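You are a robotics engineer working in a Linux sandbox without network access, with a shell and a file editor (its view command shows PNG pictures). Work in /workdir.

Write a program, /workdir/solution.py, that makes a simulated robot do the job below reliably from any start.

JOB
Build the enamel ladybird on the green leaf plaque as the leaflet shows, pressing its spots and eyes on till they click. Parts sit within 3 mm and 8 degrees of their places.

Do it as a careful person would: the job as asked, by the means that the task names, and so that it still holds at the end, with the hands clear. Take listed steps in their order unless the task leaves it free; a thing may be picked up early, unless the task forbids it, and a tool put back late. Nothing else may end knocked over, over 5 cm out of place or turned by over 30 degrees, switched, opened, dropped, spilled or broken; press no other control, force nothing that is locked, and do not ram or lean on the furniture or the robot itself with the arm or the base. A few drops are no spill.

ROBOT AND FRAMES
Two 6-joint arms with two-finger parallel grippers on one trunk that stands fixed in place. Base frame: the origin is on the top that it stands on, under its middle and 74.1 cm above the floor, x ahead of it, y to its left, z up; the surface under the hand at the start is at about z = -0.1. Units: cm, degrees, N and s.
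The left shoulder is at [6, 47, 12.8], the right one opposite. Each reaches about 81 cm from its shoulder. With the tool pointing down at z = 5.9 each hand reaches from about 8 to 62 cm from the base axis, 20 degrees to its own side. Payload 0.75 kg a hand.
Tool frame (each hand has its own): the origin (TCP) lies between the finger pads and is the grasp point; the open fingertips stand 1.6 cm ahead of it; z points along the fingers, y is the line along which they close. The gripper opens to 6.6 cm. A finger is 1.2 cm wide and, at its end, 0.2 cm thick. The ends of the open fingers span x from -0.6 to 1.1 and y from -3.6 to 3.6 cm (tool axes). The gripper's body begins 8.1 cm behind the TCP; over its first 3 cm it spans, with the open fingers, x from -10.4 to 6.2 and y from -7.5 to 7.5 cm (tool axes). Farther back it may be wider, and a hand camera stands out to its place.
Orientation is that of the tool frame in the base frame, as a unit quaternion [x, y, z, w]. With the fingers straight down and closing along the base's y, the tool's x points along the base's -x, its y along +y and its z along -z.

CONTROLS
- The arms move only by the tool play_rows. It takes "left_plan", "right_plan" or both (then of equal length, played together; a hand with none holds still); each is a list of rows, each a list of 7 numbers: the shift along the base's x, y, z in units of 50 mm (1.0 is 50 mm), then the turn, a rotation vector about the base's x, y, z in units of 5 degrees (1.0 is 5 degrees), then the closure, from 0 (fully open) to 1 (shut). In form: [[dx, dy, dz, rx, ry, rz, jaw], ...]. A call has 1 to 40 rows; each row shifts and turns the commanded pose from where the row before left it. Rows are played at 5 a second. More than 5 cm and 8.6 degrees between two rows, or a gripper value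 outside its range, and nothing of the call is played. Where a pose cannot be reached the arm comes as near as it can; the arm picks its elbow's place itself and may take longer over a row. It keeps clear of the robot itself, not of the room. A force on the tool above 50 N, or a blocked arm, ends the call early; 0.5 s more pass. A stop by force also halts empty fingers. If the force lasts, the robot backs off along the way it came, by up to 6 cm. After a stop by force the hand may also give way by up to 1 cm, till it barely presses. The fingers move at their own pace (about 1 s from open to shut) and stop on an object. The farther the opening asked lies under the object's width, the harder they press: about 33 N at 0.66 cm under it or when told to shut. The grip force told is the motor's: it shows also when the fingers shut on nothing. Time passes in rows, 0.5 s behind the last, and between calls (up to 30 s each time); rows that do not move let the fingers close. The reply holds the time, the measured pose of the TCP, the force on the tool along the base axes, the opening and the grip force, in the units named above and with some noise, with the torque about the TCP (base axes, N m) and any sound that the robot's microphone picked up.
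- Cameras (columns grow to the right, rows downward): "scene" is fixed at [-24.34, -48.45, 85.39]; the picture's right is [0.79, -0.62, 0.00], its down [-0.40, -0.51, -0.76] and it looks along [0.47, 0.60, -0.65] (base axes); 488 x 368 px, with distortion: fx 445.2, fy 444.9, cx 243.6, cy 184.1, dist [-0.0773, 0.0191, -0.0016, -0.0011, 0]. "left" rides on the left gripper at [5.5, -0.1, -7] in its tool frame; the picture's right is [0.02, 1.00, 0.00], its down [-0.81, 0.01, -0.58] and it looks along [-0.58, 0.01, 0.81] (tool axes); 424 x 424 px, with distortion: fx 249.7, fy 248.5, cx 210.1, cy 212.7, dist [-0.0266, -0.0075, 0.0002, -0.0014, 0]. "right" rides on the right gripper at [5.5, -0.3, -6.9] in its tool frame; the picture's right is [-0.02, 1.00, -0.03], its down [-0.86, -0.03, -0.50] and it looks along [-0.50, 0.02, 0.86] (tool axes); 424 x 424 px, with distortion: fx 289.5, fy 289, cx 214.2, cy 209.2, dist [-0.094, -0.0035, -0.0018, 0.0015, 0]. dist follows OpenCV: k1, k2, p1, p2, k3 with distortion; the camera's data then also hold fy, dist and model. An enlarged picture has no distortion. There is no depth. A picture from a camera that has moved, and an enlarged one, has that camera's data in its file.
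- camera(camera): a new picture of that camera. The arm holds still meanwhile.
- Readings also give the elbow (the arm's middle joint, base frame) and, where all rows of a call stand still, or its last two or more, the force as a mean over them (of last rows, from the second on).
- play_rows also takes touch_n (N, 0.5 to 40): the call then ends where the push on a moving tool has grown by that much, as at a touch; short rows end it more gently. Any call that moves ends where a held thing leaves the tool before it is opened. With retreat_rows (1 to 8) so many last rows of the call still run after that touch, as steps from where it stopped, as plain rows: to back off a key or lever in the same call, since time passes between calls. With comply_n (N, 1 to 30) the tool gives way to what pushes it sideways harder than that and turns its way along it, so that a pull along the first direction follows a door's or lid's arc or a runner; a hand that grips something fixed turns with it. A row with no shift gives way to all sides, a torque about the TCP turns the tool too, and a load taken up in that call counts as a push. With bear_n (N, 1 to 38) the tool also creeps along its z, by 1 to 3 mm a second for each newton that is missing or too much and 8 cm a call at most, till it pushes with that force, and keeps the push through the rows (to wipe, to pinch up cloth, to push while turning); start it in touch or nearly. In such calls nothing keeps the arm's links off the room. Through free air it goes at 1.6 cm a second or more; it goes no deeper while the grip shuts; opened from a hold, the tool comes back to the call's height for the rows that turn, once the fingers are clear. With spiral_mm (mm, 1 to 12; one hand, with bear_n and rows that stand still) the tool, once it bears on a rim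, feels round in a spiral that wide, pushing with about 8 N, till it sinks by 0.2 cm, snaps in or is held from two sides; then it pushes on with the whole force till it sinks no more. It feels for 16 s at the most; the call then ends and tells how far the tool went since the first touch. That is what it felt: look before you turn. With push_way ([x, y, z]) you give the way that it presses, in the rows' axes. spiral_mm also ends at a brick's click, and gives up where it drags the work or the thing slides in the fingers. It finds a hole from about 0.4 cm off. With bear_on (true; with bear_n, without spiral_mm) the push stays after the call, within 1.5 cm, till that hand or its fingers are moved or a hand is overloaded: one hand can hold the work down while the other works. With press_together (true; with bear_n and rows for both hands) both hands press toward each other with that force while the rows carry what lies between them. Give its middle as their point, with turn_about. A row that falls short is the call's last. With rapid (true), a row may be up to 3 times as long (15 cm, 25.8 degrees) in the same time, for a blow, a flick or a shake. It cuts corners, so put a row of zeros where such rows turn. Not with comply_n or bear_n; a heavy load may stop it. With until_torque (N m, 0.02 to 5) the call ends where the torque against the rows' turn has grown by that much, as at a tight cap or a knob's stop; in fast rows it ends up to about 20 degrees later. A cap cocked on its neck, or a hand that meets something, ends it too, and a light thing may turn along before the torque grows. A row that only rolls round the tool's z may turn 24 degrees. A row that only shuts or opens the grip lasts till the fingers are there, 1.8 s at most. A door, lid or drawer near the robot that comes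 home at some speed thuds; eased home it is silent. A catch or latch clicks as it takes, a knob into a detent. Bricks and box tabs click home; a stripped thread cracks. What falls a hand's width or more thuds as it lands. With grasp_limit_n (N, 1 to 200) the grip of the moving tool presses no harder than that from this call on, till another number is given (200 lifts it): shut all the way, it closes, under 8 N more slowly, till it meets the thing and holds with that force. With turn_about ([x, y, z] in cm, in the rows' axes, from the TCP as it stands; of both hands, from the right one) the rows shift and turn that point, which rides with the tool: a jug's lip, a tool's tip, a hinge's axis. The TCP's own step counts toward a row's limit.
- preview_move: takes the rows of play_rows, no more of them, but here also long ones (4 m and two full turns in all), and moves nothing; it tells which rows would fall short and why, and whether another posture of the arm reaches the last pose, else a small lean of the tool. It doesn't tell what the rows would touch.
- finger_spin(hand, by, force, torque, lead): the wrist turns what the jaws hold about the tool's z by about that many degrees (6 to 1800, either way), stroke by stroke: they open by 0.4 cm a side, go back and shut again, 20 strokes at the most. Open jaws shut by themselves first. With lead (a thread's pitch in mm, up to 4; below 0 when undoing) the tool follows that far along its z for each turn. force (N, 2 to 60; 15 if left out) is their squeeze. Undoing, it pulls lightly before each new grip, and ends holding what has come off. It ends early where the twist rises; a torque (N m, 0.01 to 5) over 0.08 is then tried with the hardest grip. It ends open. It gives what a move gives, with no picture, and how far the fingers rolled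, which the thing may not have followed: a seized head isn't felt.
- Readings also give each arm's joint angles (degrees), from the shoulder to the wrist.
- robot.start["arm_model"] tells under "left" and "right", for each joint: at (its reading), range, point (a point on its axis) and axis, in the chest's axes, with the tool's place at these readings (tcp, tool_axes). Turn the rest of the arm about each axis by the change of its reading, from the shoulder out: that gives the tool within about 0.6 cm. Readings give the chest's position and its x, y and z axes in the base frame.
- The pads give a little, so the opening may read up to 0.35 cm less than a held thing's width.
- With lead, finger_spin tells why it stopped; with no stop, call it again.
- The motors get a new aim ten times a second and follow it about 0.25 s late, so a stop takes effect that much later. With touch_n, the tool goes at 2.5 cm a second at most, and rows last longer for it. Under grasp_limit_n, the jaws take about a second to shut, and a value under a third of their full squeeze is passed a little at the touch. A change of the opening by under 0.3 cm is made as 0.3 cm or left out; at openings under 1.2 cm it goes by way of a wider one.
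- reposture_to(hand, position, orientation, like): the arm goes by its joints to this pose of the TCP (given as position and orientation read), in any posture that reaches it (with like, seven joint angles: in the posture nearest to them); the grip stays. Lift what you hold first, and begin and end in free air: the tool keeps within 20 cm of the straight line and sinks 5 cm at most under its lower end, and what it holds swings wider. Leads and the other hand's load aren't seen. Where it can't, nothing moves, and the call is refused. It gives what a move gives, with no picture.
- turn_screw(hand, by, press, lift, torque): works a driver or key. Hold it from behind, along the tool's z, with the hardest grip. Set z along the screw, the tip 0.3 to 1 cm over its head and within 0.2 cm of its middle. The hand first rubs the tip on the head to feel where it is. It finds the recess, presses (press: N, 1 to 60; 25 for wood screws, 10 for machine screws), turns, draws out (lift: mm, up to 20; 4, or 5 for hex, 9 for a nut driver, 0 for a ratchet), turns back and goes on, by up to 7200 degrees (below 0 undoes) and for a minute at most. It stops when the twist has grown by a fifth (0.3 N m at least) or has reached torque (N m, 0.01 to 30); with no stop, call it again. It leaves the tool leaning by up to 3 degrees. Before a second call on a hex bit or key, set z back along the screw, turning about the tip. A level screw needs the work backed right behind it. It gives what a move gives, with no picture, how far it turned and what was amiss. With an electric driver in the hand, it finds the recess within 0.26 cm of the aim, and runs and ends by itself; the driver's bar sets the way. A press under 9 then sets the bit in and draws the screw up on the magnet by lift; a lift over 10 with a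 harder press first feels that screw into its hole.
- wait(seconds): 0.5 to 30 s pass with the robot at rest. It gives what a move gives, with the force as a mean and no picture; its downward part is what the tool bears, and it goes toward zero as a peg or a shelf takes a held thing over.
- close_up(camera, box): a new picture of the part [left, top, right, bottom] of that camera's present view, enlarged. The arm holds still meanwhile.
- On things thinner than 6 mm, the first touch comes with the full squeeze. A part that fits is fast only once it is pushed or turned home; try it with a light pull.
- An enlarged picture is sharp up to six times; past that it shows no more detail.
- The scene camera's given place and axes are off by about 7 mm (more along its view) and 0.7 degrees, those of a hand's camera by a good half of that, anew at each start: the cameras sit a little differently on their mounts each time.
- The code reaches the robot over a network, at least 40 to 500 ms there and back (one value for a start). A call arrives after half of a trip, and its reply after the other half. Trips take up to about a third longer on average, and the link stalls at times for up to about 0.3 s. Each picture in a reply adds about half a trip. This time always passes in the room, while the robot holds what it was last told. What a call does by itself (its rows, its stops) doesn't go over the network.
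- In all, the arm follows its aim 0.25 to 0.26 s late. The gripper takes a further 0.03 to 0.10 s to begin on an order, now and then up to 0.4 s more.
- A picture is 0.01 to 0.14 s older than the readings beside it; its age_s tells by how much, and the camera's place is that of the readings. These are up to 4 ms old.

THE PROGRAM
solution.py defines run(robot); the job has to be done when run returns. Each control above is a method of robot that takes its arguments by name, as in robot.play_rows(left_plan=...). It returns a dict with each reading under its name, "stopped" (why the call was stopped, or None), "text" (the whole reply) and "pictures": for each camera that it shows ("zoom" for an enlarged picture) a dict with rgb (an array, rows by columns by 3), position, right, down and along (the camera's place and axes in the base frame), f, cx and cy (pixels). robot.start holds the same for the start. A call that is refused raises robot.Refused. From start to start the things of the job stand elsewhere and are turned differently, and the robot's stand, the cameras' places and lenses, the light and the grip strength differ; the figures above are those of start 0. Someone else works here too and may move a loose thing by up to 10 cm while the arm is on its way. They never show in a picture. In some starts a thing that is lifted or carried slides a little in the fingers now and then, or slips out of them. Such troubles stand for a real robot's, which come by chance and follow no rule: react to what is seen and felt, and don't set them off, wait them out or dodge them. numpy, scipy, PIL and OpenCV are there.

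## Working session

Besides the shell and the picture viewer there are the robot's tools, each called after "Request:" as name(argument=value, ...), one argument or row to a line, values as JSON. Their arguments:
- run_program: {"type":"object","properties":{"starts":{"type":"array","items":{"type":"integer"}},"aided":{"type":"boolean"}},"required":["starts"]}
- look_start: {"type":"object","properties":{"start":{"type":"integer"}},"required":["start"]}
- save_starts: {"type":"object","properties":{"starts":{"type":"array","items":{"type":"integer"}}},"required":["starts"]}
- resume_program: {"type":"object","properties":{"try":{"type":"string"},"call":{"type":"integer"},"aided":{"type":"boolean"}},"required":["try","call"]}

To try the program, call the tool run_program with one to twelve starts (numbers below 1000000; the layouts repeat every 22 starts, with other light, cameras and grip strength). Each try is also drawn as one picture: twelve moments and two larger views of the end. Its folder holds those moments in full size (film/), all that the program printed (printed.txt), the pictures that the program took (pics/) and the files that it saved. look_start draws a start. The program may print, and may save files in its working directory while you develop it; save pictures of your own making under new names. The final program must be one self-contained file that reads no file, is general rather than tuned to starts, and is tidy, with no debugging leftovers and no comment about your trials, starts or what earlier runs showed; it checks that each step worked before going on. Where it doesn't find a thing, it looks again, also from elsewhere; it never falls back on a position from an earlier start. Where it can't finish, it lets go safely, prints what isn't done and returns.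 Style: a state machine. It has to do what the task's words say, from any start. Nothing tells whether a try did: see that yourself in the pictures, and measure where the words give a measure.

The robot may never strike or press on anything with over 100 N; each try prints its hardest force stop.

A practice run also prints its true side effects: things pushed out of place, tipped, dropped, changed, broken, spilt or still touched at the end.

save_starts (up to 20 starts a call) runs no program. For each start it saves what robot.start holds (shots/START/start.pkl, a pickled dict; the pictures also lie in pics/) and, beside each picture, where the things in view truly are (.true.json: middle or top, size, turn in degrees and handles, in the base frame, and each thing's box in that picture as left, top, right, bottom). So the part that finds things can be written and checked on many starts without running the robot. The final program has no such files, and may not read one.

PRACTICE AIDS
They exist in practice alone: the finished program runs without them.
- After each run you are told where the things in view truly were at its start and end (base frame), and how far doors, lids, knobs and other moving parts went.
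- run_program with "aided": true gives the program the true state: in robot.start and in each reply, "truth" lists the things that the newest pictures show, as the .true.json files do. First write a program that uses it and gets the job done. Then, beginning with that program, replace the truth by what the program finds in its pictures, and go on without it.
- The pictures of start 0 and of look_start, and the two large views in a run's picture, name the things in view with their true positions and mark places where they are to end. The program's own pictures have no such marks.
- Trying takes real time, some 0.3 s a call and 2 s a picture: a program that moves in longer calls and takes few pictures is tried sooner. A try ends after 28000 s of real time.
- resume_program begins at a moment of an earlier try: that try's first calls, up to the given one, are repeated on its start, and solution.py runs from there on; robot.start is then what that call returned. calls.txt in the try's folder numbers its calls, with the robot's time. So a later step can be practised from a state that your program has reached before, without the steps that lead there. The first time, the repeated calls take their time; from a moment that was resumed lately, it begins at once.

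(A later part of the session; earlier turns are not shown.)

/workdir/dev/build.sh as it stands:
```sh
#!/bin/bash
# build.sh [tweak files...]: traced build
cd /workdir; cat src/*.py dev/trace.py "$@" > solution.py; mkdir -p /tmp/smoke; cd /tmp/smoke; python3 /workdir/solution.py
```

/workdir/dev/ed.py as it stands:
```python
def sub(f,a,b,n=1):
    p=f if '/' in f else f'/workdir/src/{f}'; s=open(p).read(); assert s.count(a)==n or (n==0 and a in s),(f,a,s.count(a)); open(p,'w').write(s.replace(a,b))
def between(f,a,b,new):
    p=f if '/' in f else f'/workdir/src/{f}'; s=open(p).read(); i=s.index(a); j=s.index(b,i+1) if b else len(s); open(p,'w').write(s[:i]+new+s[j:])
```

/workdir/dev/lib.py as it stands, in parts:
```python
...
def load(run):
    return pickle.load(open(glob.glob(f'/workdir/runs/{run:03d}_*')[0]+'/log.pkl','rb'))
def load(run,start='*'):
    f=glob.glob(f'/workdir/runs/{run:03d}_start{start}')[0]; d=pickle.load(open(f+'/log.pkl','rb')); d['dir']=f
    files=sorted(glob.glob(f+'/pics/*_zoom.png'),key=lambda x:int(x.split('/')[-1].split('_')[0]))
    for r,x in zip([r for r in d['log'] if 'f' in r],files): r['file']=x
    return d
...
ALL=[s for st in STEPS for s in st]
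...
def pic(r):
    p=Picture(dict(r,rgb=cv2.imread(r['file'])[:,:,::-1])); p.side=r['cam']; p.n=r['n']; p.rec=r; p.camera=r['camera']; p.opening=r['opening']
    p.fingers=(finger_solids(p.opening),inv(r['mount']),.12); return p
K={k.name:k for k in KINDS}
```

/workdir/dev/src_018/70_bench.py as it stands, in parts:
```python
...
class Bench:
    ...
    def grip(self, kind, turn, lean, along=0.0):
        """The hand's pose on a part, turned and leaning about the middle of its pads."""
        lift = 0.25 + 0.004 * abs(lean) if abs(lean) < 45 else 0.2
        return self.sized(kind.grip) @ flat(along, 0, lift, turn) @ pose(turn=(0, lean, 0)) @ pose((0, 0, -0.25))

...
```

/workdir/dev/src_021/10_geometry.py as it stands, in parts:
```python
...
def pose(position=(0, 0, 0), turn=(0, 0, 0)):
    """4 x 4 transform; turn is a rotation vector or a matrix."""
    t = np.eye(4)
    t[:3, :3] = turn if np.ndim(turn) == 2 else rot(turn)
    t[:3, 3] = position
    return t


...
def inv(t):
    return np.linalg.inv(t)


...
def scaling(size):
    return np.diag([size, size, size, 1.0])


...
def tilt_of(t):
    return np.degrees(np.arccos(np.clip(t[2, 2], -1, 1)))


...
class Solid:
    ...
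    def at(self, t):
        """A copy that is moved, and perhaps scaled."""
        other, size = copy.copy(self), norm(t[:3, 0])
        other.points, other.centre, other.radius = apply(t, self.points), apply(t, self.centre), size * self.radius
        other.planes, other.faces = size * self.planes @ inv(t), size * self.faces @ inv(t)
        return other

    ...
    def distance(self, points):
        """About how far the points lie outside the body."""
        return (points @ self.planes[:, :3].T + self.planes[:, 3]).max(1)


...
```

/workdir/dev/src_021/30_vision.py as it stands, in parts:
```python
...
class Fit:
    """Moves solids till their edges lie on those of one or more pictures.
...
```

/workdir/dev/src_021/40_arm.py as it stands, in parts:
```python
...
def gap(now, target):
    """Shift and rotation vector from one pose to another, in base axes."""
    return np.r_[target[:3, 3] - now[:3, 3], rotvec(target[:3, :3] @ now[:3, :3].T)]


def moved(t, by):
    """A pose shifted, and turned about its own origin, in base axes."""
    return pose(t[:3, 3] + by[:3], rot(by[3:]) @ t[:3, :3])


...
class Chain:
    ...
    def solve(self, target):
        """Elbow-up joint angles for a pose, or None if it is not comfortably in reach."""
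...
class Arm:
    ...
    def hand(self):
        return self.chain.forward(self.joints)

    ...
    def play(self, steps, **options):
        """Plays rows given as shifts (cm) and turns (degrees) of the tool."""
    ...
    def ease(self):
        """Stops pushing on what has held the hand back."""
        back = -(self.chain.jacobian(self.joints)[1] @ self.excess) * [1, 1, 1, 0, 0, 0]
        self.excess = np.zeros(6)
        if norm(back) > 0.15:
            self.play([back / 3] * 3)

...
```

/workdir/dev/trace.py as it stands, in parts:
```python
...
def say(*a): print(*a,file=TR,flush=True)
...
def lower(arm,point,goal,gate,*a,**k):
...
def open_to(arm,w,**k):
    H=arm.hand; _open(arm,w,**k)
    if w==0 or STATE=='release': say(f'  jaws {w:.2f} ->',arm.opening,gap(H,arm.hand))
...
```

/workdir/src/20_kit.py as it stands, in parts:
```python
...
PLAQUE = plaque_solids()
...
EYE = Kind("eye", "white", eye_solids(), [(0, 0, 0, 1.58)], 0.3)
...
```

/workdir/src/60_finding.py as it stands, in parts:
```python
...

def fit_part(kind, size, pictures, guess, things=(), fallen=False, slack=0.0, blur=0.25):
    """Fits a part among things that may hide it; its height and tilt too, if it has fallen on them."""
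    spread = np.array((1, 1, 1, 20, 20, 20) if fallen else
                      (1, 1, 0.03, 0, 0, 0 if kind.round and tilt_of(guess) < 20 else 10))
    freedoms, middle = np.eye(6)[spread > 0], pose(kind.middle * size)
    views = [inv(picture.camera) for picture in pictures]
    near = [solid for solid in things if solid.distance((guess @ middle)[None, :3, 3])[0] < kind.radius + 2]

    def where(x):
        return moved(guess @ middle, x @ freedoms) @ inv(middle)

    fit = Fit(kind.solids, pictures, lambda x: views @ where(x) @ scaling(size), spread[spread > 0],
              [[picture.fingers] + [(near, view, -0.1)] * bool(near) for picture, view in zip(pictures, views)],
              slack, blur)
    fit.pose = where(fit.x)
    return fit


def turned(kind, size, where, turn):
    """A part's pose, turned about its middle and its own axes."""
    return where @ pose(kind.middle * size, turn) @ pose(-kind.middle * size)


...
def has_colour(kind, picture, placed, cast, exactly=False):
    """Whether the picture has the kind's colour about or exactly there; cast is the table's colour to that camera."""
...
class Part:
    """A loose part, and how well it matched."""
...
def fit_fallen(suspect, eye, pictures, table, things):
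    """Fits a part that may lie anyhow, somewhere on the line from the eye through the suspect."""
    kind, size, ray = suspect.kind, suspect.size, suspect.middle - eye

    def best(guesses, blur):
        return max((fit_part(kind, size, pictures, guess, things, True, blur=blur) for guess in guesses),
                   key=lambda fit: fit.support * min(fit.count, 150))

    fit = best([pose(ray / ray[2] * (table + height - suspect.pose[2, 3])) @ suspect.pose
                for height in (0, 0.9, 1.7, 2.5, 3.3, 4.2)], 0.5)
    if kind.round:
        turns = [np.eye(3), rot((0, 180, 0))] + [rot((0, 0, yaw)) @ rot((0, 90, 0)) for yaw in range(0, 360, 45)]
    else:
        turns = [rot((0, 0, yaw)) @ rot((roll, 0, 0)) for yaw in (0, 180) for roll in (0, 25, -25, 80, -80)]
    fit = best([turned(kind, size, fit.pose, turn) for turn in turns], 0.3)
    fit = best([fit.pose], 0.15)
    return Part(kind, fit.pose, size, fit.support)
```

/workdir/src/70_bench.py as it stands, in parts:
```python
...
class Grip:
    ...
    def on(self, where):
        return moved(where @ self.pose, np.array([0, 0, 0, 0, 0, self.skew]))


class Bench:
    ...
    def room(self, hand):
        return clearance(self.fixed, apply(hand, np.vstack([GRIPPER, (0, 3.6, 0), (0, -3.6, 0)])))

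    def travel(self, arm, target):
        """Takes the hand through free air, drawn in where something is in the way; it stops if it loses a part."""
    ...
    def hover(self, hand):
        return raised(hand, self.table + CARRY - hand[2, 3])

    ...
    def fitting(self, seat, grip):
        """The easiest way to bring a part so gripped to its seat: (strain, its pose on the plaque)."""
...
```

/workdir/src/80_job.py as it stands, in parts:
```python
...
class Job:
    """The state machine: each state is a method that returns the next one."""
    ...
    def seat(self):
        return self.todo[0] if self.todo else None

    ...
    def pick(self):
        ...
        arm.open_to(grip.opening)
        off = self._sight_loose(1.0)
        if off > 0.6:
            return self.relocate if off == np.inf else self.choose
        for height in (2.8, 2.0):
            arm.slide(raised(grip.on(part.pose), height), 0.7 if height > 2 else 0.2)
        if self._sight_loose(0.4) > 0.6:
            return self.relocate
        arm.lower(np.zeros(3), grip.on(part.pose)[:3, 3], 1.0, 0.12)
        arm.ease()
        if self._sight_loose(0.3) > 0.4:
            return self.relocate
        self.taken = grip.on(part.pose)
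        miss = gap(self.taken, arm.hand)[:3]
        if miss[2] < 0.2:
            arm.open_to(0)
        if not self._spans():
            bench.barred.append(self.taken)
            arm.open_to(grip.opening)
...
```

```bash
cd /workdir/dev && python3 - <<'E'
from ed import *
between('60_finding.py','def fit_part(','def turned(','''def fit_part(kind, size, pictures, guess, things=(), fallen=False, slack=0.0, blur=0.25, play=0.0):
    """Fits a part among things that may hide it; its height and tilt too, if it has fallen on them.

    play is how far the cameras may disagree.
    """
    spread = np.array((1, 1, 1, 20, 20, 20) if fallen else
                      (1, 1, 0.03, 0, 0, 0 if kind.round and tilt_of(guess) < 20 else 10))
    spread = np.r_[spread, (play, play, 0) * len(pictures)]
    freedoms, middle = np.eye(len(spread))[spread > 0], pose(kind.middle * size)
    views = [inv(picture.camera) for picture in pictures]
    near = [solid for solid in things if solid.distance((guess @ middle)[None, :3, 3])[0] < kind.radius + 2]

    def where(x):
        return moved(guess @ middle, x @ freedoms[:, :6]) @ inv(middle)

    def place(x):
        placed, shifts = where(x) @ scaling(size), (x @ freedoms[:, 6:]).reshape(-1, 3)
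        return [pose(shift) @ view @ placed for shift, view in zip(shifts, views)]

    screens = [[picture.fingers] + [(near, view, -0.1)] * bool(near) for picture, view in zip(pictures, views)]
    fit = Fit(kind.solids, pictures, place, spread[spread > 0], screens, slack, blur)
    fit.pose = where(fit.x)
    return fit


''')
sub('60_finding.py','''    fit = best([fit.pose], 0.15)
''','''    fit = fit_part(kind, size, pictures, fit.pose, things, True, blur=0.12, play=0.08)
''')
sub('80_job.py','''        arm.lower(np.zeros(3), grip.on(part.pose)[:3, 3], 1.0, 0.12)
        arm.ease()
''','''        for _ in range(2):
            if arm.hand[2, 3] > grip.on(part.pose)[2, 3] + 0.15:
                arm.lower(np.zeros(3), grip.on(part.pose)[:3, 3], 1.0, 0.12)
                arm.ease()
''')
E
cat > t16.py <<'E'
from lib import *
for f in sorted(glob.glob('/workdir/runs/0*_start*/log.pkl')):
    run,st=f.split('/')[-2].split('_start')
    if int(run) not in map(int,sys.argv[1:]): continue
    d=load(int(run),st); L=[r for r in d['log'] if 'fallen' in r]
    for r in L:
        F=r['fallen']; P=[pic(q) for q in d['log'] if q['n'] in F['ns']]; kind=K[F['kind']]
        things=[s.at(r['plaque']@scaling(r['size'])) for s in PLAQUE+[x for i in r['seated'] for x in ALL[i].solids]]
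        for kind in [kind]+[EYE]*(st=='120'):
            p=fit_fallen(Part(kind,F['suspect'],r['size'],1),F['eye'],P,r['table'],things)
            print(run,st,F['ns'][0],kind.name,[q.side[0] for q in P],round(F['score'],2),round(p.score,2),p.middle.round(1),round(tilt_of(p.pose)),F['truth'],[int(has_colour(kind,q,inv(q.camera)@p.placed,q.rec['cast'],True)) for q in P])
E
python3 t16.py 18 21 22
```

```text
018 107 549 left wing case ['r', 'l', 'r'] 1.96 0.99 [14.4  0.2  0. ] 0 [([14.6, 0.1, 0.0], 0)] [1, 1, 1]
018 110 1135 feeler ['l', 'l', 'l'] 1.82 0.81 [49.6 13.4  1.6] 15 [([49.6, 13.1, 1.8], 13)] [1, 1, 1]
018 110 1448 collar ['l', 'l', 'r'] 1.27 0.42 [40.5  8.9  0.8] 57 [] [0, 0, 0]
018 110 1457 collar ['l', 'l', 'r'] 1.47 0.49 [42.7 16.1  0.2] 15 [] [1, 0, 0]
018 110 1465 collar ['l', 'l', 'r'] 1.51 0.49 [43.7 13.6  3.1] 4 [([43.8, 14.7, 3.3], 4)] [1, 1, 1]
018 110 1475 collar ['l', 'l', 'r'] 1.86 0.89 [43.7 15.   3.2] 4 [([43.8, 14.7, 3.3], 4)] [1, 1, 1]
018 111 146 leg ['l', 'l', 'l'] 1.88 0.9 [40.9 22.7  1.1] 11 [([41.3, 22.3, 1.2], 12)] [1, 1, 1]
018 111 221 leg ['l', 'l', 'l'] 1.87 0.91 [34.6 24.9  0.6] 75 [([35.0, 24.5, 0.9], 104)] [1, 1, 1]
018 111 305 leg ['l', 'l', 'l'] 1.79 0.84 [28.1 28.3  0.3] 15 [([28.6, 28.0, 0.5], 15)] [1, 1, 1]
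018 111 381 leg ['l', 'l', 'r'] 1.8 0.87 [37.4 13.8  1.4] 18 [([37.7, 13.4, 1.5], 19)] [0, 1, 1]
018 111 540 leg ['l', 'l', 'r'] 1.84 0.84 [34.1 13.2  1.2] 90 [([34.4, 12.9, 1.4], 90)] [1, 1, 1]
018 114 136 leg ['l', 'l', 'l'] 1.87 0.86 [33.4 28.1  0.4] 1 [([33.1, 28.2, 0.4], 0)] [1, 1, 1]
018 114 260 leg ['l', 'l', 'l'] 1.78 0.84 [23.4 24.3  0.4] 1 [([23.2, 24.3, 0.4], 0), ([25.4, 24.9, 0.4], 0)] [1, 1, 1]
018 114 416 leg ['l', 'l', 'r'] 1.8 0.9 [25.2 14.5  1.2] 24 [([25.0, 14.5, 1.2], 25)] [1, 1, 1]
018 114 690 feeler ['l', 'l', 'r'] 1.79 0.9 [42.4 16.6  0. ] 13 [([42.1, 16.7, 0.1], 14)] [1, 1, 1]
018 114 816 left wing case ['l', 'l', 'r'] 1.93 0.93 [24.4 18.8  3.1] 39 [([24.2, 18.9, 3.0], 39)] [1, 1, 1]
018 116 190 leg ['l', 'l', 'l'] 1.81 0.84 [24.9 21.2  0.6] 1 [([24.9, 21.1, 0.8], 0)] [1, 1, 1]
018 116 276 leg ['l', 'l', 'l'] 1.48 0.87 [17.8 18.7  0.8] 90 [([17.8, 18.6, 0.9], 90)] [1, 1, 1]
018 116 283 leg ['l', 'l', 'l'] 1.62 0.62 [21.8 16.2  0. ] 94 [] [0, 0, 0]
018 116 455 leg ['l', 'l', 'r'] 1.8 0.86 [32.2  6.2  0.6] 2 [([32.2, 6.0, 0.8], 0)] [1, 1, 1]
018 128 143 leg ['l', 'l', 'l'] 1.87 0.9 [36.4 15.3  1.3] 17 [([36.6, 15.5, 1.5], 17)] [1, 1, 1]
018 128 213 leg ['l', 'l', 'l'] 1.83 0.87 [34.  19.9  0.7] 5 [([34.1, 20.1, 0.9], 6)] [1, 1, 1]
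018 128 276 leg ['l', 'l', 'l'] 1.87 0.91 [38.1 16.6  1.2] 90 [([38.3, 16.9, 1.4], 90)] [1, 1, 1]
018 128 357 leg ['l', 'l', 'l'] 1.4 0.45 [34.8 15.5  1.4] 5 [] [1, 0, 0]
018 128 363 leg ['l', 'l', 'l'] 1.91 0.93 [38.2 16.6  1.2] 90 [([38.3, 16.9, 1.4], 90)] [1, 1, 1]
018 128 432 leg ['l', 'l', 'l'] 1.73 0.76 [34.1 21.9  0.3] 88 [([34.2, 22.1, 0.7], 91)] [1, 1, 1]
021 120 1246 spot ['r', 'r', 'r'] 0.8 0.82 [ 25.7 -23.5  -0.6] 180 [] [0, 0, 0]
021 120 1246 eye ['r', 'r', 'r'] 0.8 0.43 [ 25.7 -23.3   0.7] 43 [] [1, 1, 1]
021 120 1527 spot ['r', 'l', 'r'] 0.67 0.64 [22.3 -0.  -0.1] 88 [] [0, 0, 0]
021 120 1527 eye ['r', 'l', 'r'] 0.67 0.44 [22.1  0.   0.4] 69 [] [1, 1, 1]
021 120 1548 spot ['r', 'l', 'r'] 0.61 0.61 [22.4 -0.1 -0.2] 89 [] [0, 0, 0]
021 120 1548 eye ['r', 'l', 'r'] 0.61 0.45 [22.1  0.   0.4] 71 [] [1, 1, 1]
021 123 863 collar ['l', 'l', 'r'] 0.74 0.92 [15.1 -2.1  0.2] 2 [] [1, 1, 1]
021 125 800 right wing case ['r', 'l', 'r'] 0.91 0.95 [ 26.1 -17.1   0.3] 0 [] [1, 1, 1]
021 125 909 right wing case ['l', 'l', 'r'] 0.92 0.95 [32.1  7.6  2.6] 0 [] [1, 1, 1]
021 125 1032 head ['l', 'l', 'r'] 0.89 0.97 [20.9 -0.9  0.2] 0 [] [1, 1, 1]
022 127 715 right wing case ['r', 'l', 'r'] 0.72 0.99 [15.4  0.3 -0.1] 0 [] [1, 1, 1]
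022 127 1311 spot ['l', 'l', 'l'] 0.92 0.89 [22.5 38.7 -0.1] 1 [] [1, 1, 1]
022 134 270 leg ['l', 'l', 'l'] 0.77 0.86 [63.3 36.7  0.6] 2 [] [1, 1, 1]
```

```bash
cd /workdir/dev && cat > tw_drop.py <<'E'
def tweak(job):
    seed=int(abs(job.robot.start['left_position'][0])*100+abs(job.robot.start['left_force'][0])*10); rng=np.random.default_rng(seed); done=set(); fit=Job.fit
    mode=seed%2
    job.todo=[ALL[i] for i in ((0,3,4,6,8,9,10,11) if mode else (8,9,11,12,13,16,18,19))]
    print('DROPS mode',mode,end=' ')
    def dropping(job):
        if job.seat in done or (not mode and not job.seat.kind.round): return fit(job)
        done.add(job.seat); b=job.bench; H=b.hover(b.plaque@b.fitting(job.seat,job.grip)[1]@job.grip.pose); G=pose((*rng.uniform(-3,3,2),0))@H
        G=moved(job.arm.hand,gap(job.arm.hand,G)*min(1,rng.uniform(.2,1.3))*[1,1,1,0,0,0])
        b.travel(job.arm,G if job.arm.chain.solve(G) is not None and b.room(G)>1 else H); say('DROP'); print('DROP',ALL.index(job.seat),end=': ')
        job.arm.jaw=0.; job.arm.play([[.7,.7,0,0,0,0]]*2); job.arm.open_to(0)
        return job.slipped
    Job.fit=dropping
    give_up=Job.give_up
    def skip(job):
        give_up(job); print('FAILED',ALL.index(job.seat))
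        if len(job.todo)<2 or not(job.seat.kind.round or job.seat.kind.limb): return job.finish
        job.todo.pop(0); return job.choose
    Job.give_up=skip
E
./build.sh dev/tw_drop.py
```

```text
(no output)
```

Request:
run_program(
  starts=[132,133,135,136,137,138,139,141,143,144],
  aided=true,
)

```text
start 132: the program ran to its end; ended at 1826 s after 1046 calls; force stops 0; side effects: none; picture: runs/024_start132/film.png
truly, at the start (base frame, cm): leaf plaque middle [41.1, 14.8, 1.7], turned -86.0 degrees; ladybird leg middle [47.4, 52.4, 0.4], turned -4.0 degrees; ladybird leg middle [41.1, 45.9, 0.4], turned -7.0 degrees; ladybird leg middle [40.8, 42.4, 0.4], turned -4.0 degrees; ladybird leg middle [58.3, 48.4, 0.4], turned -27.0 degrees; ladybird leg middle [55.8, 38.5, 0.4], turned 12.0 degrees; ladybird leg middle [42.8, 35.2, 0.4], turned -18.0 degrees; ladybird feeler middle [35.5, 33.6, 0.4], turned -30.0 degrees; ladybird feeler middle [49.7, 32.4, 0.4], turned -7.0 degrees; right wing case middle [21.5, -10.8, 0.4], turned -97.0 degrees; left wing case middle [28.4, 0.6, 0.4], turned -98.0 degrees; ladybird collar middle [44.3, -2.8, 0.4], turned -97.0 degrees; ladybird head middle [32.9, -8.8, 0.4], turned -79.0 degrees; ladybird spot middle [45.0, -13.6, 0.6], turned 66.0 degrees; ladybird spot middle [16.7, 38.9, 0.6], turned 86.0 degrees; ladybird spot middle [41.7, 28.5, 0.6], turned 65.0 degrees
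truly, at the end (base frame, cm): leaf plaque middle [35.1, 16.8, 1.7], turned -86.0 degrees; ladybird leg middle [47.4, 52.4, 0.4], turned -4.0 degrees; ladybird leg middle [41.1, 45.9, 0.4], turned -7.0 degrees; ladybird leg middle [40.8, 42.4, 0.4], turned -4.0 degrees; ladybird leg middle [58.3, 48.4, 0.4], turned -27.0 degrees; ladybird leg middle [55.8, 38.5, 0.4], turned 12.0 degrees; ladybird leg middle [42.8, 35.2, 0.4], turned -18.0 degrees; ladybird feeler middle [35.5, 33.6, 0.4], turned -30.0 degrees; ladybird feeler middle [49.7, 32.4, 0.4], turned -7.0 degrees; right wing case middle [31.8, 13.9, 2.3], turned -86.0 degrees; left wing case middle [31.4, 19.3, 2.3], turned -86.0 degrees; ladybird collar middle [44.3, -2.8, 0.4], turned -97.0 degrees; ladybird head middle [40.9, 17.3, 2.3], turned -86.0 degrees; ladybird spot middle [45.0, -13.6, 0.6], turned 66.0 degrees; ladybird spot middle [16.7, 38.9, 0.6], turned 86.0 degrees; ladybird spot middle [34.6, 18.6, 3.5], turned 41.0 degrees
DROPS mode 0 178 follow_plaque 8; DROP 12: 411 slipped 12; 412 lost 12; 412 find_fallen 12; 455 find_fallen 12; DROP 13: 586 slipped 13; 587 lost 13; 587 find_fallen 13; 645 relocate 16; DROP 16: 701 slipped 16; 702 lost 16; 702 find_fallen 16; DROP 18: 823 slipped 18; 824 lost 18; 824 find_fallen 18; DROP 19: 946 slipped 19; 947 lost 19; 947 find_fallen 19; 1233s real

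start 133: the program ran to its end; ended at 2620 s after 1346 calls; force stops 0; side effects: none; picture: runs/024_start133/film.png
truly, at the start (base frame, cm): leaf plaque middle [36.3, 17.1, 1.1], turned -95.0 degrees; ladybird leg middle [39.1, 54.2, -0.3], turned -9.0 degrees; ladybird leg middle [34.6, 48.6, -0.3], turned -3.0 degrees; ladybird leg middle [39.8, 40.0, -0.3], turned -5.0 degrees; ladybird leg middle [51.8, 48.6, -0.3], turned 19.0 degrees; ladybird leg middle [45.5, 46.7, -0.3], turned -41.0 degrees; ladybird leg middle [47.6, 41.0, -0.3], turned -6.0 degrees; ladybird feeler middle [39.4, 33.8, -0.3], turned 21.0 degrees; ladybird feeler middle [49.4, 35.2, -0.3], turned -16.0 degrees; right wing case middle [30.3, -3.1, -0.3], turned 95.0 degrees; left wing case middle [29.4, -13.5, -0.3], turned 88.0 degrees; ladybird collar middle [42.3, -5.3, -0.3], turned -64.0 degrees; ladybird head middle [40.8, -16.1, -0.3], turned -65.0 degrees; ladybird spot middle [23.9, 54.6, -0.1], turned 68.0 degrees; ladybird spot middle [25.6, 46.1, -0.1], turned 54.0 degrees; ladybird spot middle [49.8, -13.5, -0.1], turned 99.0 degrees
truly, at the end (base frame, cm): leaf plaque middle [36.3, 17.1, 1.1], turned -95.0 degrees; ladybird leg middle [39.1, 54.2, -0.3], turned -9.0 degrees; ladybird leg middle [34.6, 48.6, -0.3], turned -3.0 degrees; ladybird leg middle [39.8, 40.0, -0.3], turned -5.0 degrees; ladybird leg middle [51.8, 48.6, -0.3], turned 19.0 degrees; ladybird leg middle [45.5, 46.7, -0.3], turned -41.0 degrees; ladybird leg middle [47.6, 41.0, -0.3], turned -6.0 degrees; ladybird feeler middle [39.4, 33.8, -0.3], turned 21.0 degrees; ladybird feeler middle [49.4, 35.2, -0.3], turned -16.0 degrees; right wing case middle [32.3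, 14.5, 1.8], turned -95.0 degrees; left wing case middle [32.7, 20.4, 1.8], turned -95.0 degrees; ladybird collar middle [42.3, -5.3, -0.3], turned -64.0 degrees; ladybird head middle [42.7, 16.6, 1.8], turned -95.0 degrees; ladybird spot middle [32.4, 20.0, 3.1], turned -55.0 degrees; ladybird spot middle [36.0, 19.1, 3.1], turned 18.0 degrees; ladybird spot middle [49.8, -13.5, -0.1], turned 99.0 degrees
DROPS mode 0 274 relocate 9; DROP 12: 457 slipped 12; 458 lost 12; 458 find_fallen 12; DROP 13: 582 slipped 13; 583 lost 13; 583 find_fallen 13; DROP 16: 701 slipped 16; 702 lost 16; 702 find_fallen 16; 732 relocate 16; 737 find_fallen 16; 779 find_fallen 16; 836 press_top 16; DROP 18: 885 slipped 18; 886 lost 18; 886 find_fallen 18; 980 press_top 18; DROP 19: 1077 slipped 19; 1078 lost 19; 1078 find_fallen 19; 1242 search 19; 1277 search 19; 1310 search 19; 1344 search 19; 1344 give_up 19; FAILED 19
Not done: 1 x eye still to be fitted.
1767s real

start 135: the program ran to its end; ended at 3038 s after 1654 calls; force stops 0; side effects: none; picture: runs/024_start135/film.png
truly, at the start (base frame, cm): leaf plaque middle [34.8, 13.9, 1.5], turned -119.0 degrees; ladybird leg middle [39.2, 46.0, 0.3], turned -39.0 degrees; ladybird leg middle [39.7, 41.0, 0.3], turned 10.0 degrees; ladybird leg middle [34.2, 36.6, 0.3], turned -40.0 degrees; ladybird leg middle [37.4, 30.7, 0.3], turned -14.0 degrees; ladybird leg middle [45.6, 35.4, 0.3], turned 1.0 degrees; ladybird feeler middle [45.3, 47.7, 0.3], turned -1.0 degrees; ladybird feeler middle [57.0, 44.7, 0.3], turned 0.0 degrees; right wing case middle [25.5, -4.9, 0.3], turned -104.0 degrees; left wing case middle [24.4, -14.8, 0.3], turned -104.0 degrees; ladybird collar middle [38.6, -15.6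, 0.3], turned 87.0 degrees; ladybird head middle [37.6, -5.1, 0.3], turned 98.0 degrees; ladybird spot middle [50.2, 2.1, 0.5], turned 111.0 degrees; ladybird spot middle [18.0, 43.9, 0.5], turned 47.0 degrees; ladybird spot middle [57.9, -20.5, 0.5], turned 91.0 degrees; ladybird spot middle [26.9, 36.2, 0.5], turned 116.0 degrees
truly, at the end (base frame, cm): leaf plaque middle [34.7, 14.0, 1.5], turned -118.0 degrees; ladybird leg middle [39.2, 46.0, 0.3], turned -39.0 degrees; ladybird leg middle [39.7, 41.0, 0.3], turned 10.0 degrees; ladybird leg middle [29.4, 9.5, 1.1], turned -119.0 degrees; ladybird leg middle [33.2, 8.2, 1.1], turned -90.0 degrees; ladybird leg middle [14.2, 12.4, 0.4], turned 30.0 degrees; ladybird leg middle [38.8, 18.4, 1.1], turned 33.0 degrees; ladybird feeler middle [43.9, 39.6, 0.3], turned -1.0 degrees; ladybird feeler middle [43.2, 11.9, 1.1], turned 0.0 degrees; right wing case middle [30.3, 13.2, 2.2], turned -118.0 degrees; left wing case middle [32.9, 18.0, 2.2], turned -118.0 degrees; ladybird collar middle [37.3, 12.6, 2.2], turned -118.0 degrees; ladybird head middle [37.0, 6.5, 1.2], turned 179.0 degrees; ladybird spot middle [50.2, 2.1, 0.5], turned 111.0 degrees; ladybird spot middle [18.0, 43.9, 0.5], turned 47.0 degrees; ladybird spot middle [57.9, -20.5, 0.5], turned 91.0 degrees
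DROPS mode 1 DROP 0: 180 slipped 0; 181 lost 0; 181 find_fallen 0; DROP 3: 326 slipped 3; 327 lost 3; 327 find_fallen 3; 368 find_fallen 3; 467 find_fallen 4; 513 find_fallen 4; 559 find_fallen 4; 606 find_fallen 4; 651 find_fallen 4; 702 find_fallen 4; 749 find_fallen 4; DROP 4: 780 slipped 4; 781 lost 4; 781 find_fallen 4; 846 relocate 4; 851 find_fallen 4; 913 relocate 4; 918 find_fallen 4; DROP 6: 1026 slipped 6; 1027 lost 6; 1027 find_fallen 6; DROP 8: 1151 slipped 8; 1152 lost 8; 1152 find_fallen 8; DROP 9: 1280 slipped 9; 1281 lost 9; 1281 find_fallen 9; DROP 10: 1407 slipped 10; 1408 lost 10; 1408 find_fallen 10; DROP 11: 1541 slipped 11; 1542 lost 11; 1542 find_fallen 11; 1554 search 11; 1588 search 11; 1620 search 11; 1652 search 11; 1652 give_up 11; FAILED 11
Not done: 1 x head still to be fitted.
1918s real

start 136: the program ran to its end; ended at 4080 s after 2245 calls; force stops 3, the hardest at 50 N; side effects: none; picture: runs/024_start136/film.png
truly, at the start (base frame, cm): leaf plaque middle [29.2, 19.1, 0.8], turned -78.0 degrees; ladybird leg middle [26.7, 55.2, -0.5], turned 3.0 degrees; ladybird leg middle [28.7, 49.7, -0.5], turned 25.0 degrees; ladybird leg middle [27.0, 42.0, -0.5], turned -23.0 degrees; ladybird leg middle [40.8, 54.5, -0.5], turned -7.0 degrees; ladybird leg middle [39.1, 50.5, -0.5], turned 18.0 degrees; ladybird leg middle [39.5, 44.0, -0.5], turned -10.0 degrees; ladybird feeler middle [32.0, -10.8, -0.5], turned -66.0 degrees; ladybird feeler middle [39.8, 40.8, -0.5], turned -2.0 degrees; right wing case middle [22.2, -10.6, -0.4], turned -76.0 degrees; left wing case middle [16.8, 4.3, -0.4], turned -80.0 degrees; ladybird collar middle [30.8, 3.1, -0.4], turned -123.0 degrees; ladybird head middle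 [30.8, 36.5, -0.4], turned -19.0 degrees; ladybird spot middle [21.2, 54.3, -0.3], turned 88.0 degrees; ladybird spot middle [22.6, 39.8, -0.3], turned 73.0 degrees; ladybird spot middle [49.7, -11.5, -0.3], turned 65.0 degrees
truly, at the end (base frame, cm): leaf plaque middle [26.1, 26.5, 0.8], turned -78.0 degrees; ladybird leg middle [24.3, 19.8, 0.6], turned -6.0 degrees; ladybird leg middle [26.3, 32.5, 0.4], turned 73.0 degrees; ladybird leg middle [13.2, 11.9, -0.5], turned 0.0 degrees; ladybird leg middle [28.7, 21.2, 0.4], turned -50.0 degrees; ladybird leg middle [39.1, 50.5, -0.5], turned 18.0 degrees; ladybird leg middle [39.5, 44.0, -0.5], turned -10.0 degrees; ladybird feeler middle [34.0, 30.4, 0.4], turned 39.0 degrees; ladybird feeler middle [38.9, 36.4, -0.5], turned 3.0 degrees; right wing case middle [23.2, 23.2, 1.5], turned -78.0 degrees; left wing case middle [22.2, 28.5, 1.5], turned -78.0 degrees; ladybird collar middle [29.0, 27.1, 1.5], turned -79.0 degrees; ladybird head middle [31.1, 38.2, -0.4], turned -17.0 degrees; ladybird spot middle [21.2, 54.3, -0.3], turned 88.0 degrees; ladybird spot middle [22.6, 39.8, -0.3], turned 73.0 degrees; ladybird spot middle [49.7, -11.5, -0.3], turned 65.0 degrees
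DROPS mode 1 DROP 0: 178 slipped 0; 179 lost 0; 179 find_fallen 0; DROP 3: 250 slipped 3; 251 lost 3; 251 find_fallen 3; 300 find_fallen 3; 389 find_fallen 4; 432 find_fallen 4; 476 find_fallen 4; 521 find_fallen 4; 557 find_fallen 4; DROP 4: 598 slipped 4; 599 lost 4; 599 find_fallen 4; 881 slipped 4; DROP 6: 985 slipped 6; 986 lost 6; 986 find_fallen 6; DROP 8: 1113 slipped 8; 1114 lost 8; 1114 find_fallen 8; DROP 9: 1235 slipped 9; 1236 lost 9; 1236 find_fallen 9; 1295 find_fallen 4; 1350 slipped 4; 1389 slipped 4; 1442 slipped 4; 1501 slipped 4; STOP 1556 stopped in row 1 (left hand): the force on the tool passed its limit at 50 N (the readings are from after the stop); the commanded pose is now the measured one
1558 slipped 4; 1617 slipped 4; STOP 1686 stopped in row 1 (left hand): the force on the tool passed its limit at 50 N (the readings are from after the stop); the commanded pose is now the measured one
1688 slipped 4; 1757 slipped 4; 1795 follow_plaque 4; 1823 slipped 4; STOP 1880 stopped in row 1 (left hand): the force on the tool passed its limit at 50 N (the readings are from after the stop); the commanded pose is now the measured one
1882 slipped 4; 1918 follow_plaque 4; 1955 slipped 4; 1993 follow_plaque 4; 2035 slipped 4; 2049 give_up 4; FAILED 4
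DROP 10: 2079 slipped 10; 2080 lost 10; 2080 find_fallen 10; 2115 follow_plaque 10; 2141 search 11; 2181 search 11; 2208 search 11; 2243 search 11; 2243 give_up 11; FAILED 11
Not done: 1 x head still to be fitted.
3012s real

start 137: the program ran to its end; ended at 3042 s after 1620 calls; force stops 0; side effects: none; picture: runs/024_start137/film.png
truly, at the start (base frame, cm): leaf plaque middle [36.9, 13.0, 1.8], turned -86.0 degrees; ladybird leg middle [34.8, 44.4, 0.5], turned -1.0 degrees; ladybird leg middle [33.5, 38.8, 0.5], turned -8.0 degrees; ladybird leg middle [34.6, 34.4, 0.5], turned 20.0 degrees; ladybird leg middle [48.8, 46.8, 0.5], turned -35.0 degrees; ladybird leg middle [43.9, 42.5, 0.5], turned 8.0 degrees; ladybird leg middle [47.1, 35.3, 0.5], turned -7.0 degrees; ladybird feeler middle [36.2, 27.9, 0.5], turned -7.0 degrees; ladybird feeler middle [47.8, 30.0, 0.5], turned 27.0 degrees; right wing case middle [28.0, -9.4, 0.5], turned -101.0 degrees; left wing case middle [24.7, -18.2, 0.5], turned -68.0 degrees; ladybird collar middle [44.6, -8.4, 0.5], turned -49.0 degrees; ladybird head middle [42.3, -25.0, 0.5], turned -125.0 degrees; ladybird spot middle [45.3, -2.7, 0.7], turned 79.0 degrees; ladybird spot middle [10.9, 24.4, 0.7], turned 105.0 degrees; ladybird spot middle [24.1, 33.5, 0.7], turned 95.0 degrees
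truly, at the end (base frame, cm): leaf plaque middle [36.9, 13.0, 1.8], turned -86.0 degrees; ladybird leg middle [13.7, 12.4, 0.6], turned 32.0 degrees; ladybird leg middle [38.0, 19.3, 1.4], turned 65.0 degrees; ladybird leg middle [38.8, 7.1, 1.4], turned -58.0 degrees; ladybird leg middle [48.8, 46.8, 0.5], turned -35.0 degrees; ladybird leg middle [43.9, 42.5, 0.5], turned 8.0 degrees; ladybird leg middle [34.8, 6.1, 1.4], turned -86.0 degrees; ladybird feeler middle [45.7, 16.0, 1.4], turned 32.0 degrees; ladybird feeler middle [47.8, 30.0, 0.5], turned 27.0 degrees; right wing case middle [33.5, 9.9, 2.5], turned -86.0 degrees; left wing case middle [33.1, 15.6, 2.5], turned -86.0 degrees; ladybird collar middle [20.7, 2.1, 0.9], turned 18.0 degrees; ladybird head middle [42.3, -25.0, 0.5], turned -125.0 degrees; ladybird spot middle [45.3, -2.7, 0.7], turned 79.0 degrees; ladybird spot middle [11.8, 31.2, 0.7], turned 83.0 degrees; ladybird spot middle [10.9, 24.4, 0.7], turned 105.0 degrees
DROPS mode 1 DROP 0: 172 slipped 0; 173 lost 0; 173 find_fallen 0; DROP 3: 293 slipped 3; 294 lost 3; 294 find_fallen 3; 341 find_fallen 3; 436 find_fallen 4; 477 find_fallen 4; 518 find_fallen 4; 566 find_fallen 4; 610 find_fallen 4; 653 find_fallen 4; 698 find_fallen 4; 749 find_fallen 4; DROP 4: 788 slipped 4; 789 lost 4; 789 find_fallen 4; DROP 6: 867 slipped 6; 868 lost 6; 868 find_fallen 6; 878 search 6; DROP 8: 1064 slipped 8; 1065 lost 8; 1065 find_fallen 8; DROP 9: 1194 slipped 9; 1195 lost 9; 1195 find_fallen 9; DROP 10: 1321 slipped 10; 1322 lost 10; 1322 find_fallen 10; 1512 search 10; 1547 search 10; 1580 search 10; 1618 search 10; 1618 give_up 10; FAILED 10
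Not done: 1 x collar still to be fitted.
Not done: 1 x head still to be fitted.
1835s real

start 138: the program ran to its end; ended at 2474 s after 1494 calls; force stops 0; side effects: none; picture: runs/024_start138/film.png
truly, at the start (base frame, cm): leaf plaque middle [26.7, 13.7, 1.2], turned -87.0 degrees; ladybird leg middle [20.5, 45.7, -0.1], turned -21.0 degrees; ladybird leg middle [22.2, 41.4, -0.1], turned 12.0 degrees; ladybird leg middle [24.9, 38.3, -0.1], turned -7.0 degrees; ladybird leg middle [31.3, 47.9, -0.1], turned -6.0 degrees; ladybird leg middle [37.7, 43.9, -0.1], turned 20.0 degrees; ladybird leg middle [37.9, 38.5, -0.1], turned 10.0 degrees; ladybird feeler middle [30.8, 28.9, -0.1], turned 4.0 degrees; ladybird feeler middle [34.8, 33.8, -0.1], turned -2.0 degrees; right wing case middle [13.9, -4.0, -0.1], turned -65.0 degrees; left wing case middle [22.1, -15.1, -0.1], turned -87.0 degrees; ladybird collar middle [36.5, -6.4, -0.1], turned -99.0 degrees; ladybird head middle [32.5, -19.3, -0.1], turned -120.0 degrees; ladybird spot middle [46.8, -10.2, 0.1], turned 108.0 degrees; ladybird spot middle [36.4, -15.2, 0.1], turned 105.0 degrees; ladybird spot middle [8.9, 31.3, 0.1], turned 65.0 degrees
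truly, at the end (base frame, cm): leaf plaque middle [26.7, 13.7, 1.2], turned -87.0 degrees; ladybird leg middle [24.5, 7.0, 0.8], turned -87.0 degrees; ladybird leg middle [27.8, 19.8, 0.8], turned 66.0 degrees; ladybird leg middle [24.9, 38.3, -0.1], turned -7.0 degrees; ladybird leg middle [31.3, 47.9, -0.1], turned -6.0 degrees; ladybird leg middle [28.4, 7.9, 0.8], turned -59.0 degrees; ladybird leg middle [37.9, 38.5, -0.1], turned 10.0 degrees; ladybird feeler middle [35.2, 16.5, 0.8], turned 30.0 degrees; ladybird feeler middle [34.8, 33.9, -0.1], turned -1.0 degrees; right wing case middle [23.3, 10.8, 1.8], turned -86.0 degrees; left wing case middle [23.0, 16.3, 1.8], turned -87.0 degrees; ladybird collar middle [29.7, 13.9, 1.8], turned -88.0 degrees; ladybird head middle [32.7, 14.0, 1.8], turned 94.0 degrees; ladybird spot middle [46.8, -10.2, 0.1], turned 108.0 degrees; ladybird spot middle [36.4, -15.2, 0.1], turned 105.0 degrees; ladybird spot middle [8.9, 31.3, 0.1], turned 65.0 degrees
DROPS mode 1 DROP 0: 171 slipped 0; 172 lost 0; 172 find_fallen 0; DROP 3: 281 slipped 3; 282 lost 3; 282 find_fallen 3; 323 find_fallen 3; 401 find_fallen 4; 450 find_fallen 4; 500 find_fallen 4; 542 find_fallen 4; 588 find_fallen 4; 635 find_fallen 4; 680 find_fallen 4; 724 find_fallen 4; 764 find_fallen 4; DROP 4: 800 slipped 4; 801 lost 4; 801 find_fallen 4; DROP 6: 877 slipped 6; 878 lost 6; 878 find_fallen 6; DROP 8: 1085 slipped 8; 1086 lost 8; 1086 find_fallen 8; DROP 9: 1172 slipped 9; 1173 lost 9; 1173 find_fallen 9; DROP 10: 1294 slipped 10; 1295 lost 10; 1295 find_fallen 10; DROP 11: 1428 slipped 11; 1429 lost 11; 1429 find_fallen 11; 1596s real

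start 139: the program ran to its end; ended at 2018 s after 1172 calls; force stops 0; side effects: none; picture: runs/024_start139/film.png
truly, at the start (base frame, cm): leaf plaque middle [35.5, 18.5, 1.5], turned -114.0 degrees; ladybird leg middle [38.9, 50.8, 0.1], turned 4.0 degrees; ladybird leg middle [39.0, 45.2, 0.1], turned -31.0 degrees; ladybird leg middle [37.5, 39.2, 0.1], turned -11.0 degrees; ladybird leg middle [48.6, 45.7, 0.1], turned -7.0 degrees; ladybird leg middle [58.0, 41.7, 0.1], turned -3.0 degrees; ladybird leg middle [47.5, 39.7, 0.1], turned -23.0 degrees; ladybird feeler middle [33.3, 34.7, 0.1], turned -24.0 degrees; ladybird feeler middle [52.5, 33.0, 0.1], turned 21.0 degrees; right wing case middle [22.8, 2.1, 0.2], turned 89.0 degrees; left wing case middle [25.5, -10.9, 0.2], turned 75.0 degrees; ladybird collar middle [44.4, -3.0, 0.2], turned -87.0 degrees; ladybird head middle [34.9, -17.2, 0.2], turned -98.0 degrees; ladybird spot middle [42.7, -17.2, 0.3], turned 43.0 degrees; ladybird spot middle [20.2, 36.1, 0.3], turned 80.0 degrees; ladybird spot middle [35.5, -1.9, 0.3], turned 67.0 degrees
truly, at the end (base frame, cm): leaf plaque middle [35.5, 18.6, 1.5], turned -114.0 degrees; ladybird leg middle [38.9, 50.8, 0.1], turned 4.0 degrees; ladybird leg middle [39.0, 45.2, 0.1], turned -31.0 degrees; ladybird leg middle [37.5, 39.2, 0.1], turned -11.0 degrees; ladybird leg middle [48.6, 45.7, 0.1], turned -7.0 degrees; ladybird leg middle [58.0, 41.7, 0.1], turned -3.0 degrees; ladybird leg middle [47.5, 39.7, 0.1], turned -23.0 degrees; ladybird feeler middle [33.3, 34.7, 0.1], turned -24.0 degrees; ladybird feeler middle [52.5, 33.0, 0.1], turned 21.0 degrees; right wing case middle [30.8, 17.4, 2.3], turned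 -114.0 degrees; left wing case middle [33.2, 23.0, 2.3], turned -114.0 degrees; ladybird collar middle [44.4, -3.0, 0.2], turned -87.0 degrees; ladybird head middle [41.5, 15.8, 2.3], turned -114.0 degrees; ladybird spot middle [42.7, -17.2, 0.3], turned 43.0 degrees; ladybird spot middle [25.1, 32.1, 0.3], turned 71.0 degrees; ladybird spot middle [32.7, 22.6, 3.6], turned -133.0 degrees
DROPS mode 0 157 relocate 8; DROP 12: 388 slipped 12; 389 lost 12; 389 find_fallen 12; 481 press_top 12; DROP 13: 531 slipped 13; 532 lost 13; 532 find_fallen 13; 634 press_top 13; DROP 16: 738 slipped 16; 739 lost 16; 739 find_fallen 16; 787 find_fallen 16; 848 press_top 16; DROP 18: 897 slipped 18; 898 lost 18; 898 find_fallen 18; DROP 19: 1049 slipped 19; 1050 lost 19; 1050 find_fallen 19; 1143 press_top 19; 1549s real

start 141: the program ran to its end; ended at 1822 s after 1240 calls; force stops 0; side effects: none; picture: runs/024_start141/film.png
truly, at the start (base frame, cm): leaf plaque middle [30.9, 11.8, 1.0], turned -56.0 degrees; ladybird leg middle [31.9, 47.3, -0.3], turned -4.0 degrees; ladybird leg middle [43.3, 34.6, -0.3], turned -1.0 degrees; ladybird leg middle [31.8, 36.1, -0.3], turned -5.0 degrees; ladybird leg middle [43.7, 48.5, -0.3], turned 36.0 degrees; ladybird leg middle [41.0, 41.5, -0.3], turned 26.0 degrees; ladybird leg middle [40.9, 37.6, -0.3], turned 6.0 degrees; ladybird feeler middle [34.5, 32.2, -0.3], turned -8.0 degrees; ladybird feeler middle [29.5, 44.0, -0.3], turned 3.0 degrees; right wing case middle [26.6, -19.0, -0.2], turned -101.0 degrees; left wing case middle [25.9, -8.6, -0.2], turned -106.0 degrees; ladybird collar middle [37.3, -10.6, -0.2], turned -90.0 degrees; ladybird head middle [41.1, -15.2, -0.2], turned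 -106.0 degrees; ladybird spot middle [54.2, -5.6, -0.1], turned 136.0 degrees; ladybird spot middle [56.4, -12.1, -0.1], turned 113.0 degrees; ladybird spot middle [22.8, 42.0, -0.1], turned 63.0 degrees
truly, at the end (base frame, cm): 
DROPS mode 1 DROP 0: 185 slipped 0; 186 lost 0; 186 find_fallen 0; DROP 3: 310 slipped 3; 311 lost 3; 311 find_fallen 3; DROP 4: 432 slipped 4; 433 lost 4; 433 find_fallen 4; DROP 6: 550 slipped 6; 551 lost 6; 551 find_fallen 6; 600 find_fallen 6; DROP 8: 737 slipped 8; 738 lost 8; 738 find_fallen 8; DROP 9: 872 slipped 9; 873 lost 9; 873 find_fallen 9; DROP 10: 994 slipped 10; 995 lost 10; 995 find_fallen 10; DROP 11: 1131 slipped 11; 1132 lost 11; 1132 find_fallen 11; 1185s real

start 143: the program ran to its end; ended at 4058 s after 2019 calls; force stops 0; side effects: none; picture: runs/024_start143/film.png
truly, at the start (base frame, cm): leaf plaque middle [39.0, 14.3, 1.2], turned -81.0 degrees; ladybird leg middle [31.9, 46.7, -0.2], turned 15.0 degrees; ladybird leg middle [39.1, 31.3, -0.2], turned -15.0 degrees; ladybird leg middle [33.8, 38.5, -0.2], turned -19.0 degrees; ladybird leg middle [56.1, 49.7, -0.2], turned -40.0 degrees; ladybird leg middle [49.0, 43.3, -0.2], turned 5.0 degrees; ladybird leg middle [31.9, 29.2, -0.2], turned 171.0 degrees; ladybird feeler middle [35.2, 42.2, -0.2], turned -178.0 degrees; ladybird feeler middle [43.8, 33.7, -0.2], turned -6.0 degrees; right wing case middle [32.9, -17.2, -0.2], turned -88.0 degrees; left wing case middle [30.6, -4.7, -0.2], turned -67.0 degrees; ladybird collar middle [41.8, -7.0, -0.2], turned -89.0 degrees; ladybird head middle [44.1, -16.7, -0.2], turned -88.0 degrees; ladybird spot middle [28.8, 50.0, 0.0], turned 36.0 degrees; ladybird spot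 middle [26.1, 41.1, 0.0], turned 91.0 degrees; ladybird spot middle [59.8, -12.9, 0.0], turned 71.0 degrees
truly, at the end (base frame, cm): leaf plaque middle [39.0, 14.3, 1.2], turned -81.0 degrees; ladybird leg middle [31.9, 46.7, -0.2], turned 15.0 degrees; ladybird leg middle [39.6, 20.9, 0.7], turned 71.0 degrees; ladybird leg middle [41.6, 8.2, 0.7], turned -53.0 degrees; ladybird leg middle [13.9, 13.2, 0.0], turned 0.0 degrees; ladybird leg middle [41.5, 42.5, 0.0], turned -124.0 degrees; ladybird leg middle [31.9, 29.2, -0.2], turned 171.0 degrees; ladybird feeler middle [46.7, 15.8, 1.6], turned -169.0 degrees; ladybird feeler middle [47.8, 18.2, 0.7], turned 37.0 degrees; right wing case middle [35.7, 10.8, 1.9], turned -81.0 degrees; left wing case middle [34.9, 16.7, 1.9], turned -82.0 degrees; ladybird collar middle [27.9, 4.1, 0.2], turned -26.0 degrees; ladybird head middle [44.1, -16.7, -0.2], turned -88.0 degrees; ladybird spot middle [28.8, 50.0, 0.0], turned 36.0 degrees; ladybird spot middle [26.1, 41.1, 0.0], turned 91.0 degrees; ladybird spot middle [59.8, -12.9, 0.0], turned 71.0 degrees
DROPS mode 1 DROP 0: 179 slipped 0; 180 lost 0; 180 find_fallen 0; DROP 3: 270 slipped 3; 271 lost 3; 271 find_fallen 3; 354 find_fallen 4; 402 find_fallen 4; 450 find_fallen 4; 489 find_fallen 4; 538 find_fallen 4; 580 find_fallen 4; 627 find_fallen 4; 672 find_fallen 4; 723 find_fallen 4; 774 find_fallen 4; DROP 4: 817 slipped 4; 818 lost 4; 818 find_fallen 4; 863 find_fallen 4; 909 find_fallen 4; 952 find_fallen 4; 997 find_fallen 4; 1046 find_fallen 4; 1099 find_fallen 4; 1148 find_fallen 4; 1195 find_fallen 4; 1250 find_fallen 4; 1260 give_up 4; FAILED 4
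DROP 6: 1293 slipped 6; 1294 lost 6; 1294 find_fallen 6; 1304 search 6; DROP 8: 1449 slipped 8; 1450 lost 8; 1450 find_fallen 8; DROP 9: 1586 slipped 9; 1587 lost 9; 1587 find_fallen 9; DROP 10: 1733 slipped 10; 1734 lost 10; 1734 find_fallen 10; 1914 search 10; 1950 search 10; 1985 search 10; 2017 search 10; 2017 give_up 10; FAILED 10
Not done: 1 x collar still to be fitted.
Not done: 1 x head still to be fitted.
2389s real

start 144: the program ran to its end; ended at 1654 s after 1087 calls; force stops 0; side effects: none; picture: runs/024_start144/film.png
truly, at the start (base frame, cm): leaf plaque middle [33.1, 20.4, 1.0], turned -93.0 degrees; ladybird leg middle [40.0, 51.2, -0.3], turned 12.0 degrees; ladybird leg middle [31.6, 46.6, -0.3], turned 4.0 degrees; ladybird leg middle [29.8, 40.4, -0.3], turned 15.0 degrees; ladybird leg middle [55.4, 37.9, -0.3], turned 17.0 degrees; ladybird leg middle [44.9, 46.7, -0.3], turned 14.0 degrees; ladybird leg middle [41.4, 39.6, -0.3], turned -16.0 degrees; ladybird feeler middle [28.5, 34.6, -0.3], turned -12.0 degrees; ladybird feeler middle [43.5, 33.4, -0.3], turned -14.0 degrees; right wing case middle [18.2, -14.9, -0.3], turned -122.0 degrees; left wing case middle [21.4, 0.5, -0.3], turned -110.0 degrees; ladybird collar middle [35.0, -6.5, -0.3], turned -82.0 degrees; ladybird head middle [33.6, -16.5, -0.3], turned -66.0 degrees; ladybird spot middle [33.6, 53.2, -0.1], turned 107.0 degrees; ladybird spot middle [55.7, -15.5, -0.1], turned 136.0 degrees; ladybird spot middle [14.9, 33.3, -0.1], turned 78.0 degrees
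truly, at the end (base frame, cm): leaf plaque middle [33.1, 20.4, 1.0], turned -93.0 degrees; ladybird leg middle [40.0, 51.2, -0.3], turned 12.0 degrees; ladybird leg middle [34.9, 26.5, 0.6], turned 59.0 degrees; ladybird leg middle [34.3, 14.2, 0.6], turned -66.0 degrees; ladybird leg middle [30.1, 13.8, 0.6], turned -94.0 degrees; ladybird leg middle [44.9, 46.7, -0.3], turned 14.0 degrees; ladybird leg middle [41.4, 39.6, -0.3], turned -16.0 degrees; ladybird feeler middle [42.2, 22.3, 0.6], turned 24.0 degrees; ladybird feeler middle [43.5, 33.4, -0.3], turned -14.0 degrees; right wing case middle [29.3, 17.8, 1.7], turned -93.0 degrees; left wing case middle [29.6, 23.5, 1.7], turned -93.0 degrees; ladybird collar middle [36.3, 20.3, 1.7], turned -93.0 degrees; ladybird head middle [39.3, 20.1, 1.7], turned 87.0 degrees; ladybird spot middle [33.6, 53.2, -0.1], turned 107.0 degrees; ladybird spot middle [55.7, -15.5, -0.1], turned 136.0 degrees; ladybird spot middle [14.9, 33.3, -0.1], turned 78.0 degrees
DROPS mode 1 DROP 0: 182 slipped 0; 183 lost 0; 183 find_fallen 0; DROP 3: 292 slipped 3; 293 lost 3; 293 find_fallen 3; DROP 4: 454 slipped 4; 455 lost 4; 455 find_fallen 4; DROP 6: 543 slipped 6; 544 lost 6; 544 find_fallen 6; DROP 8: 668 slipped 8; 669 lost 8; 669 find_fallen 8; DROP 9: 781 slipped 9; 782 lost 9; 782 find_fallen 9; DROP 10: 903 slipped 10; 904 lost 10; 904 find_fallen 10; DROP 11: 1022 slipped 11; 1023 lost 11; 1023 find_fallen 11; 1105s real
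```

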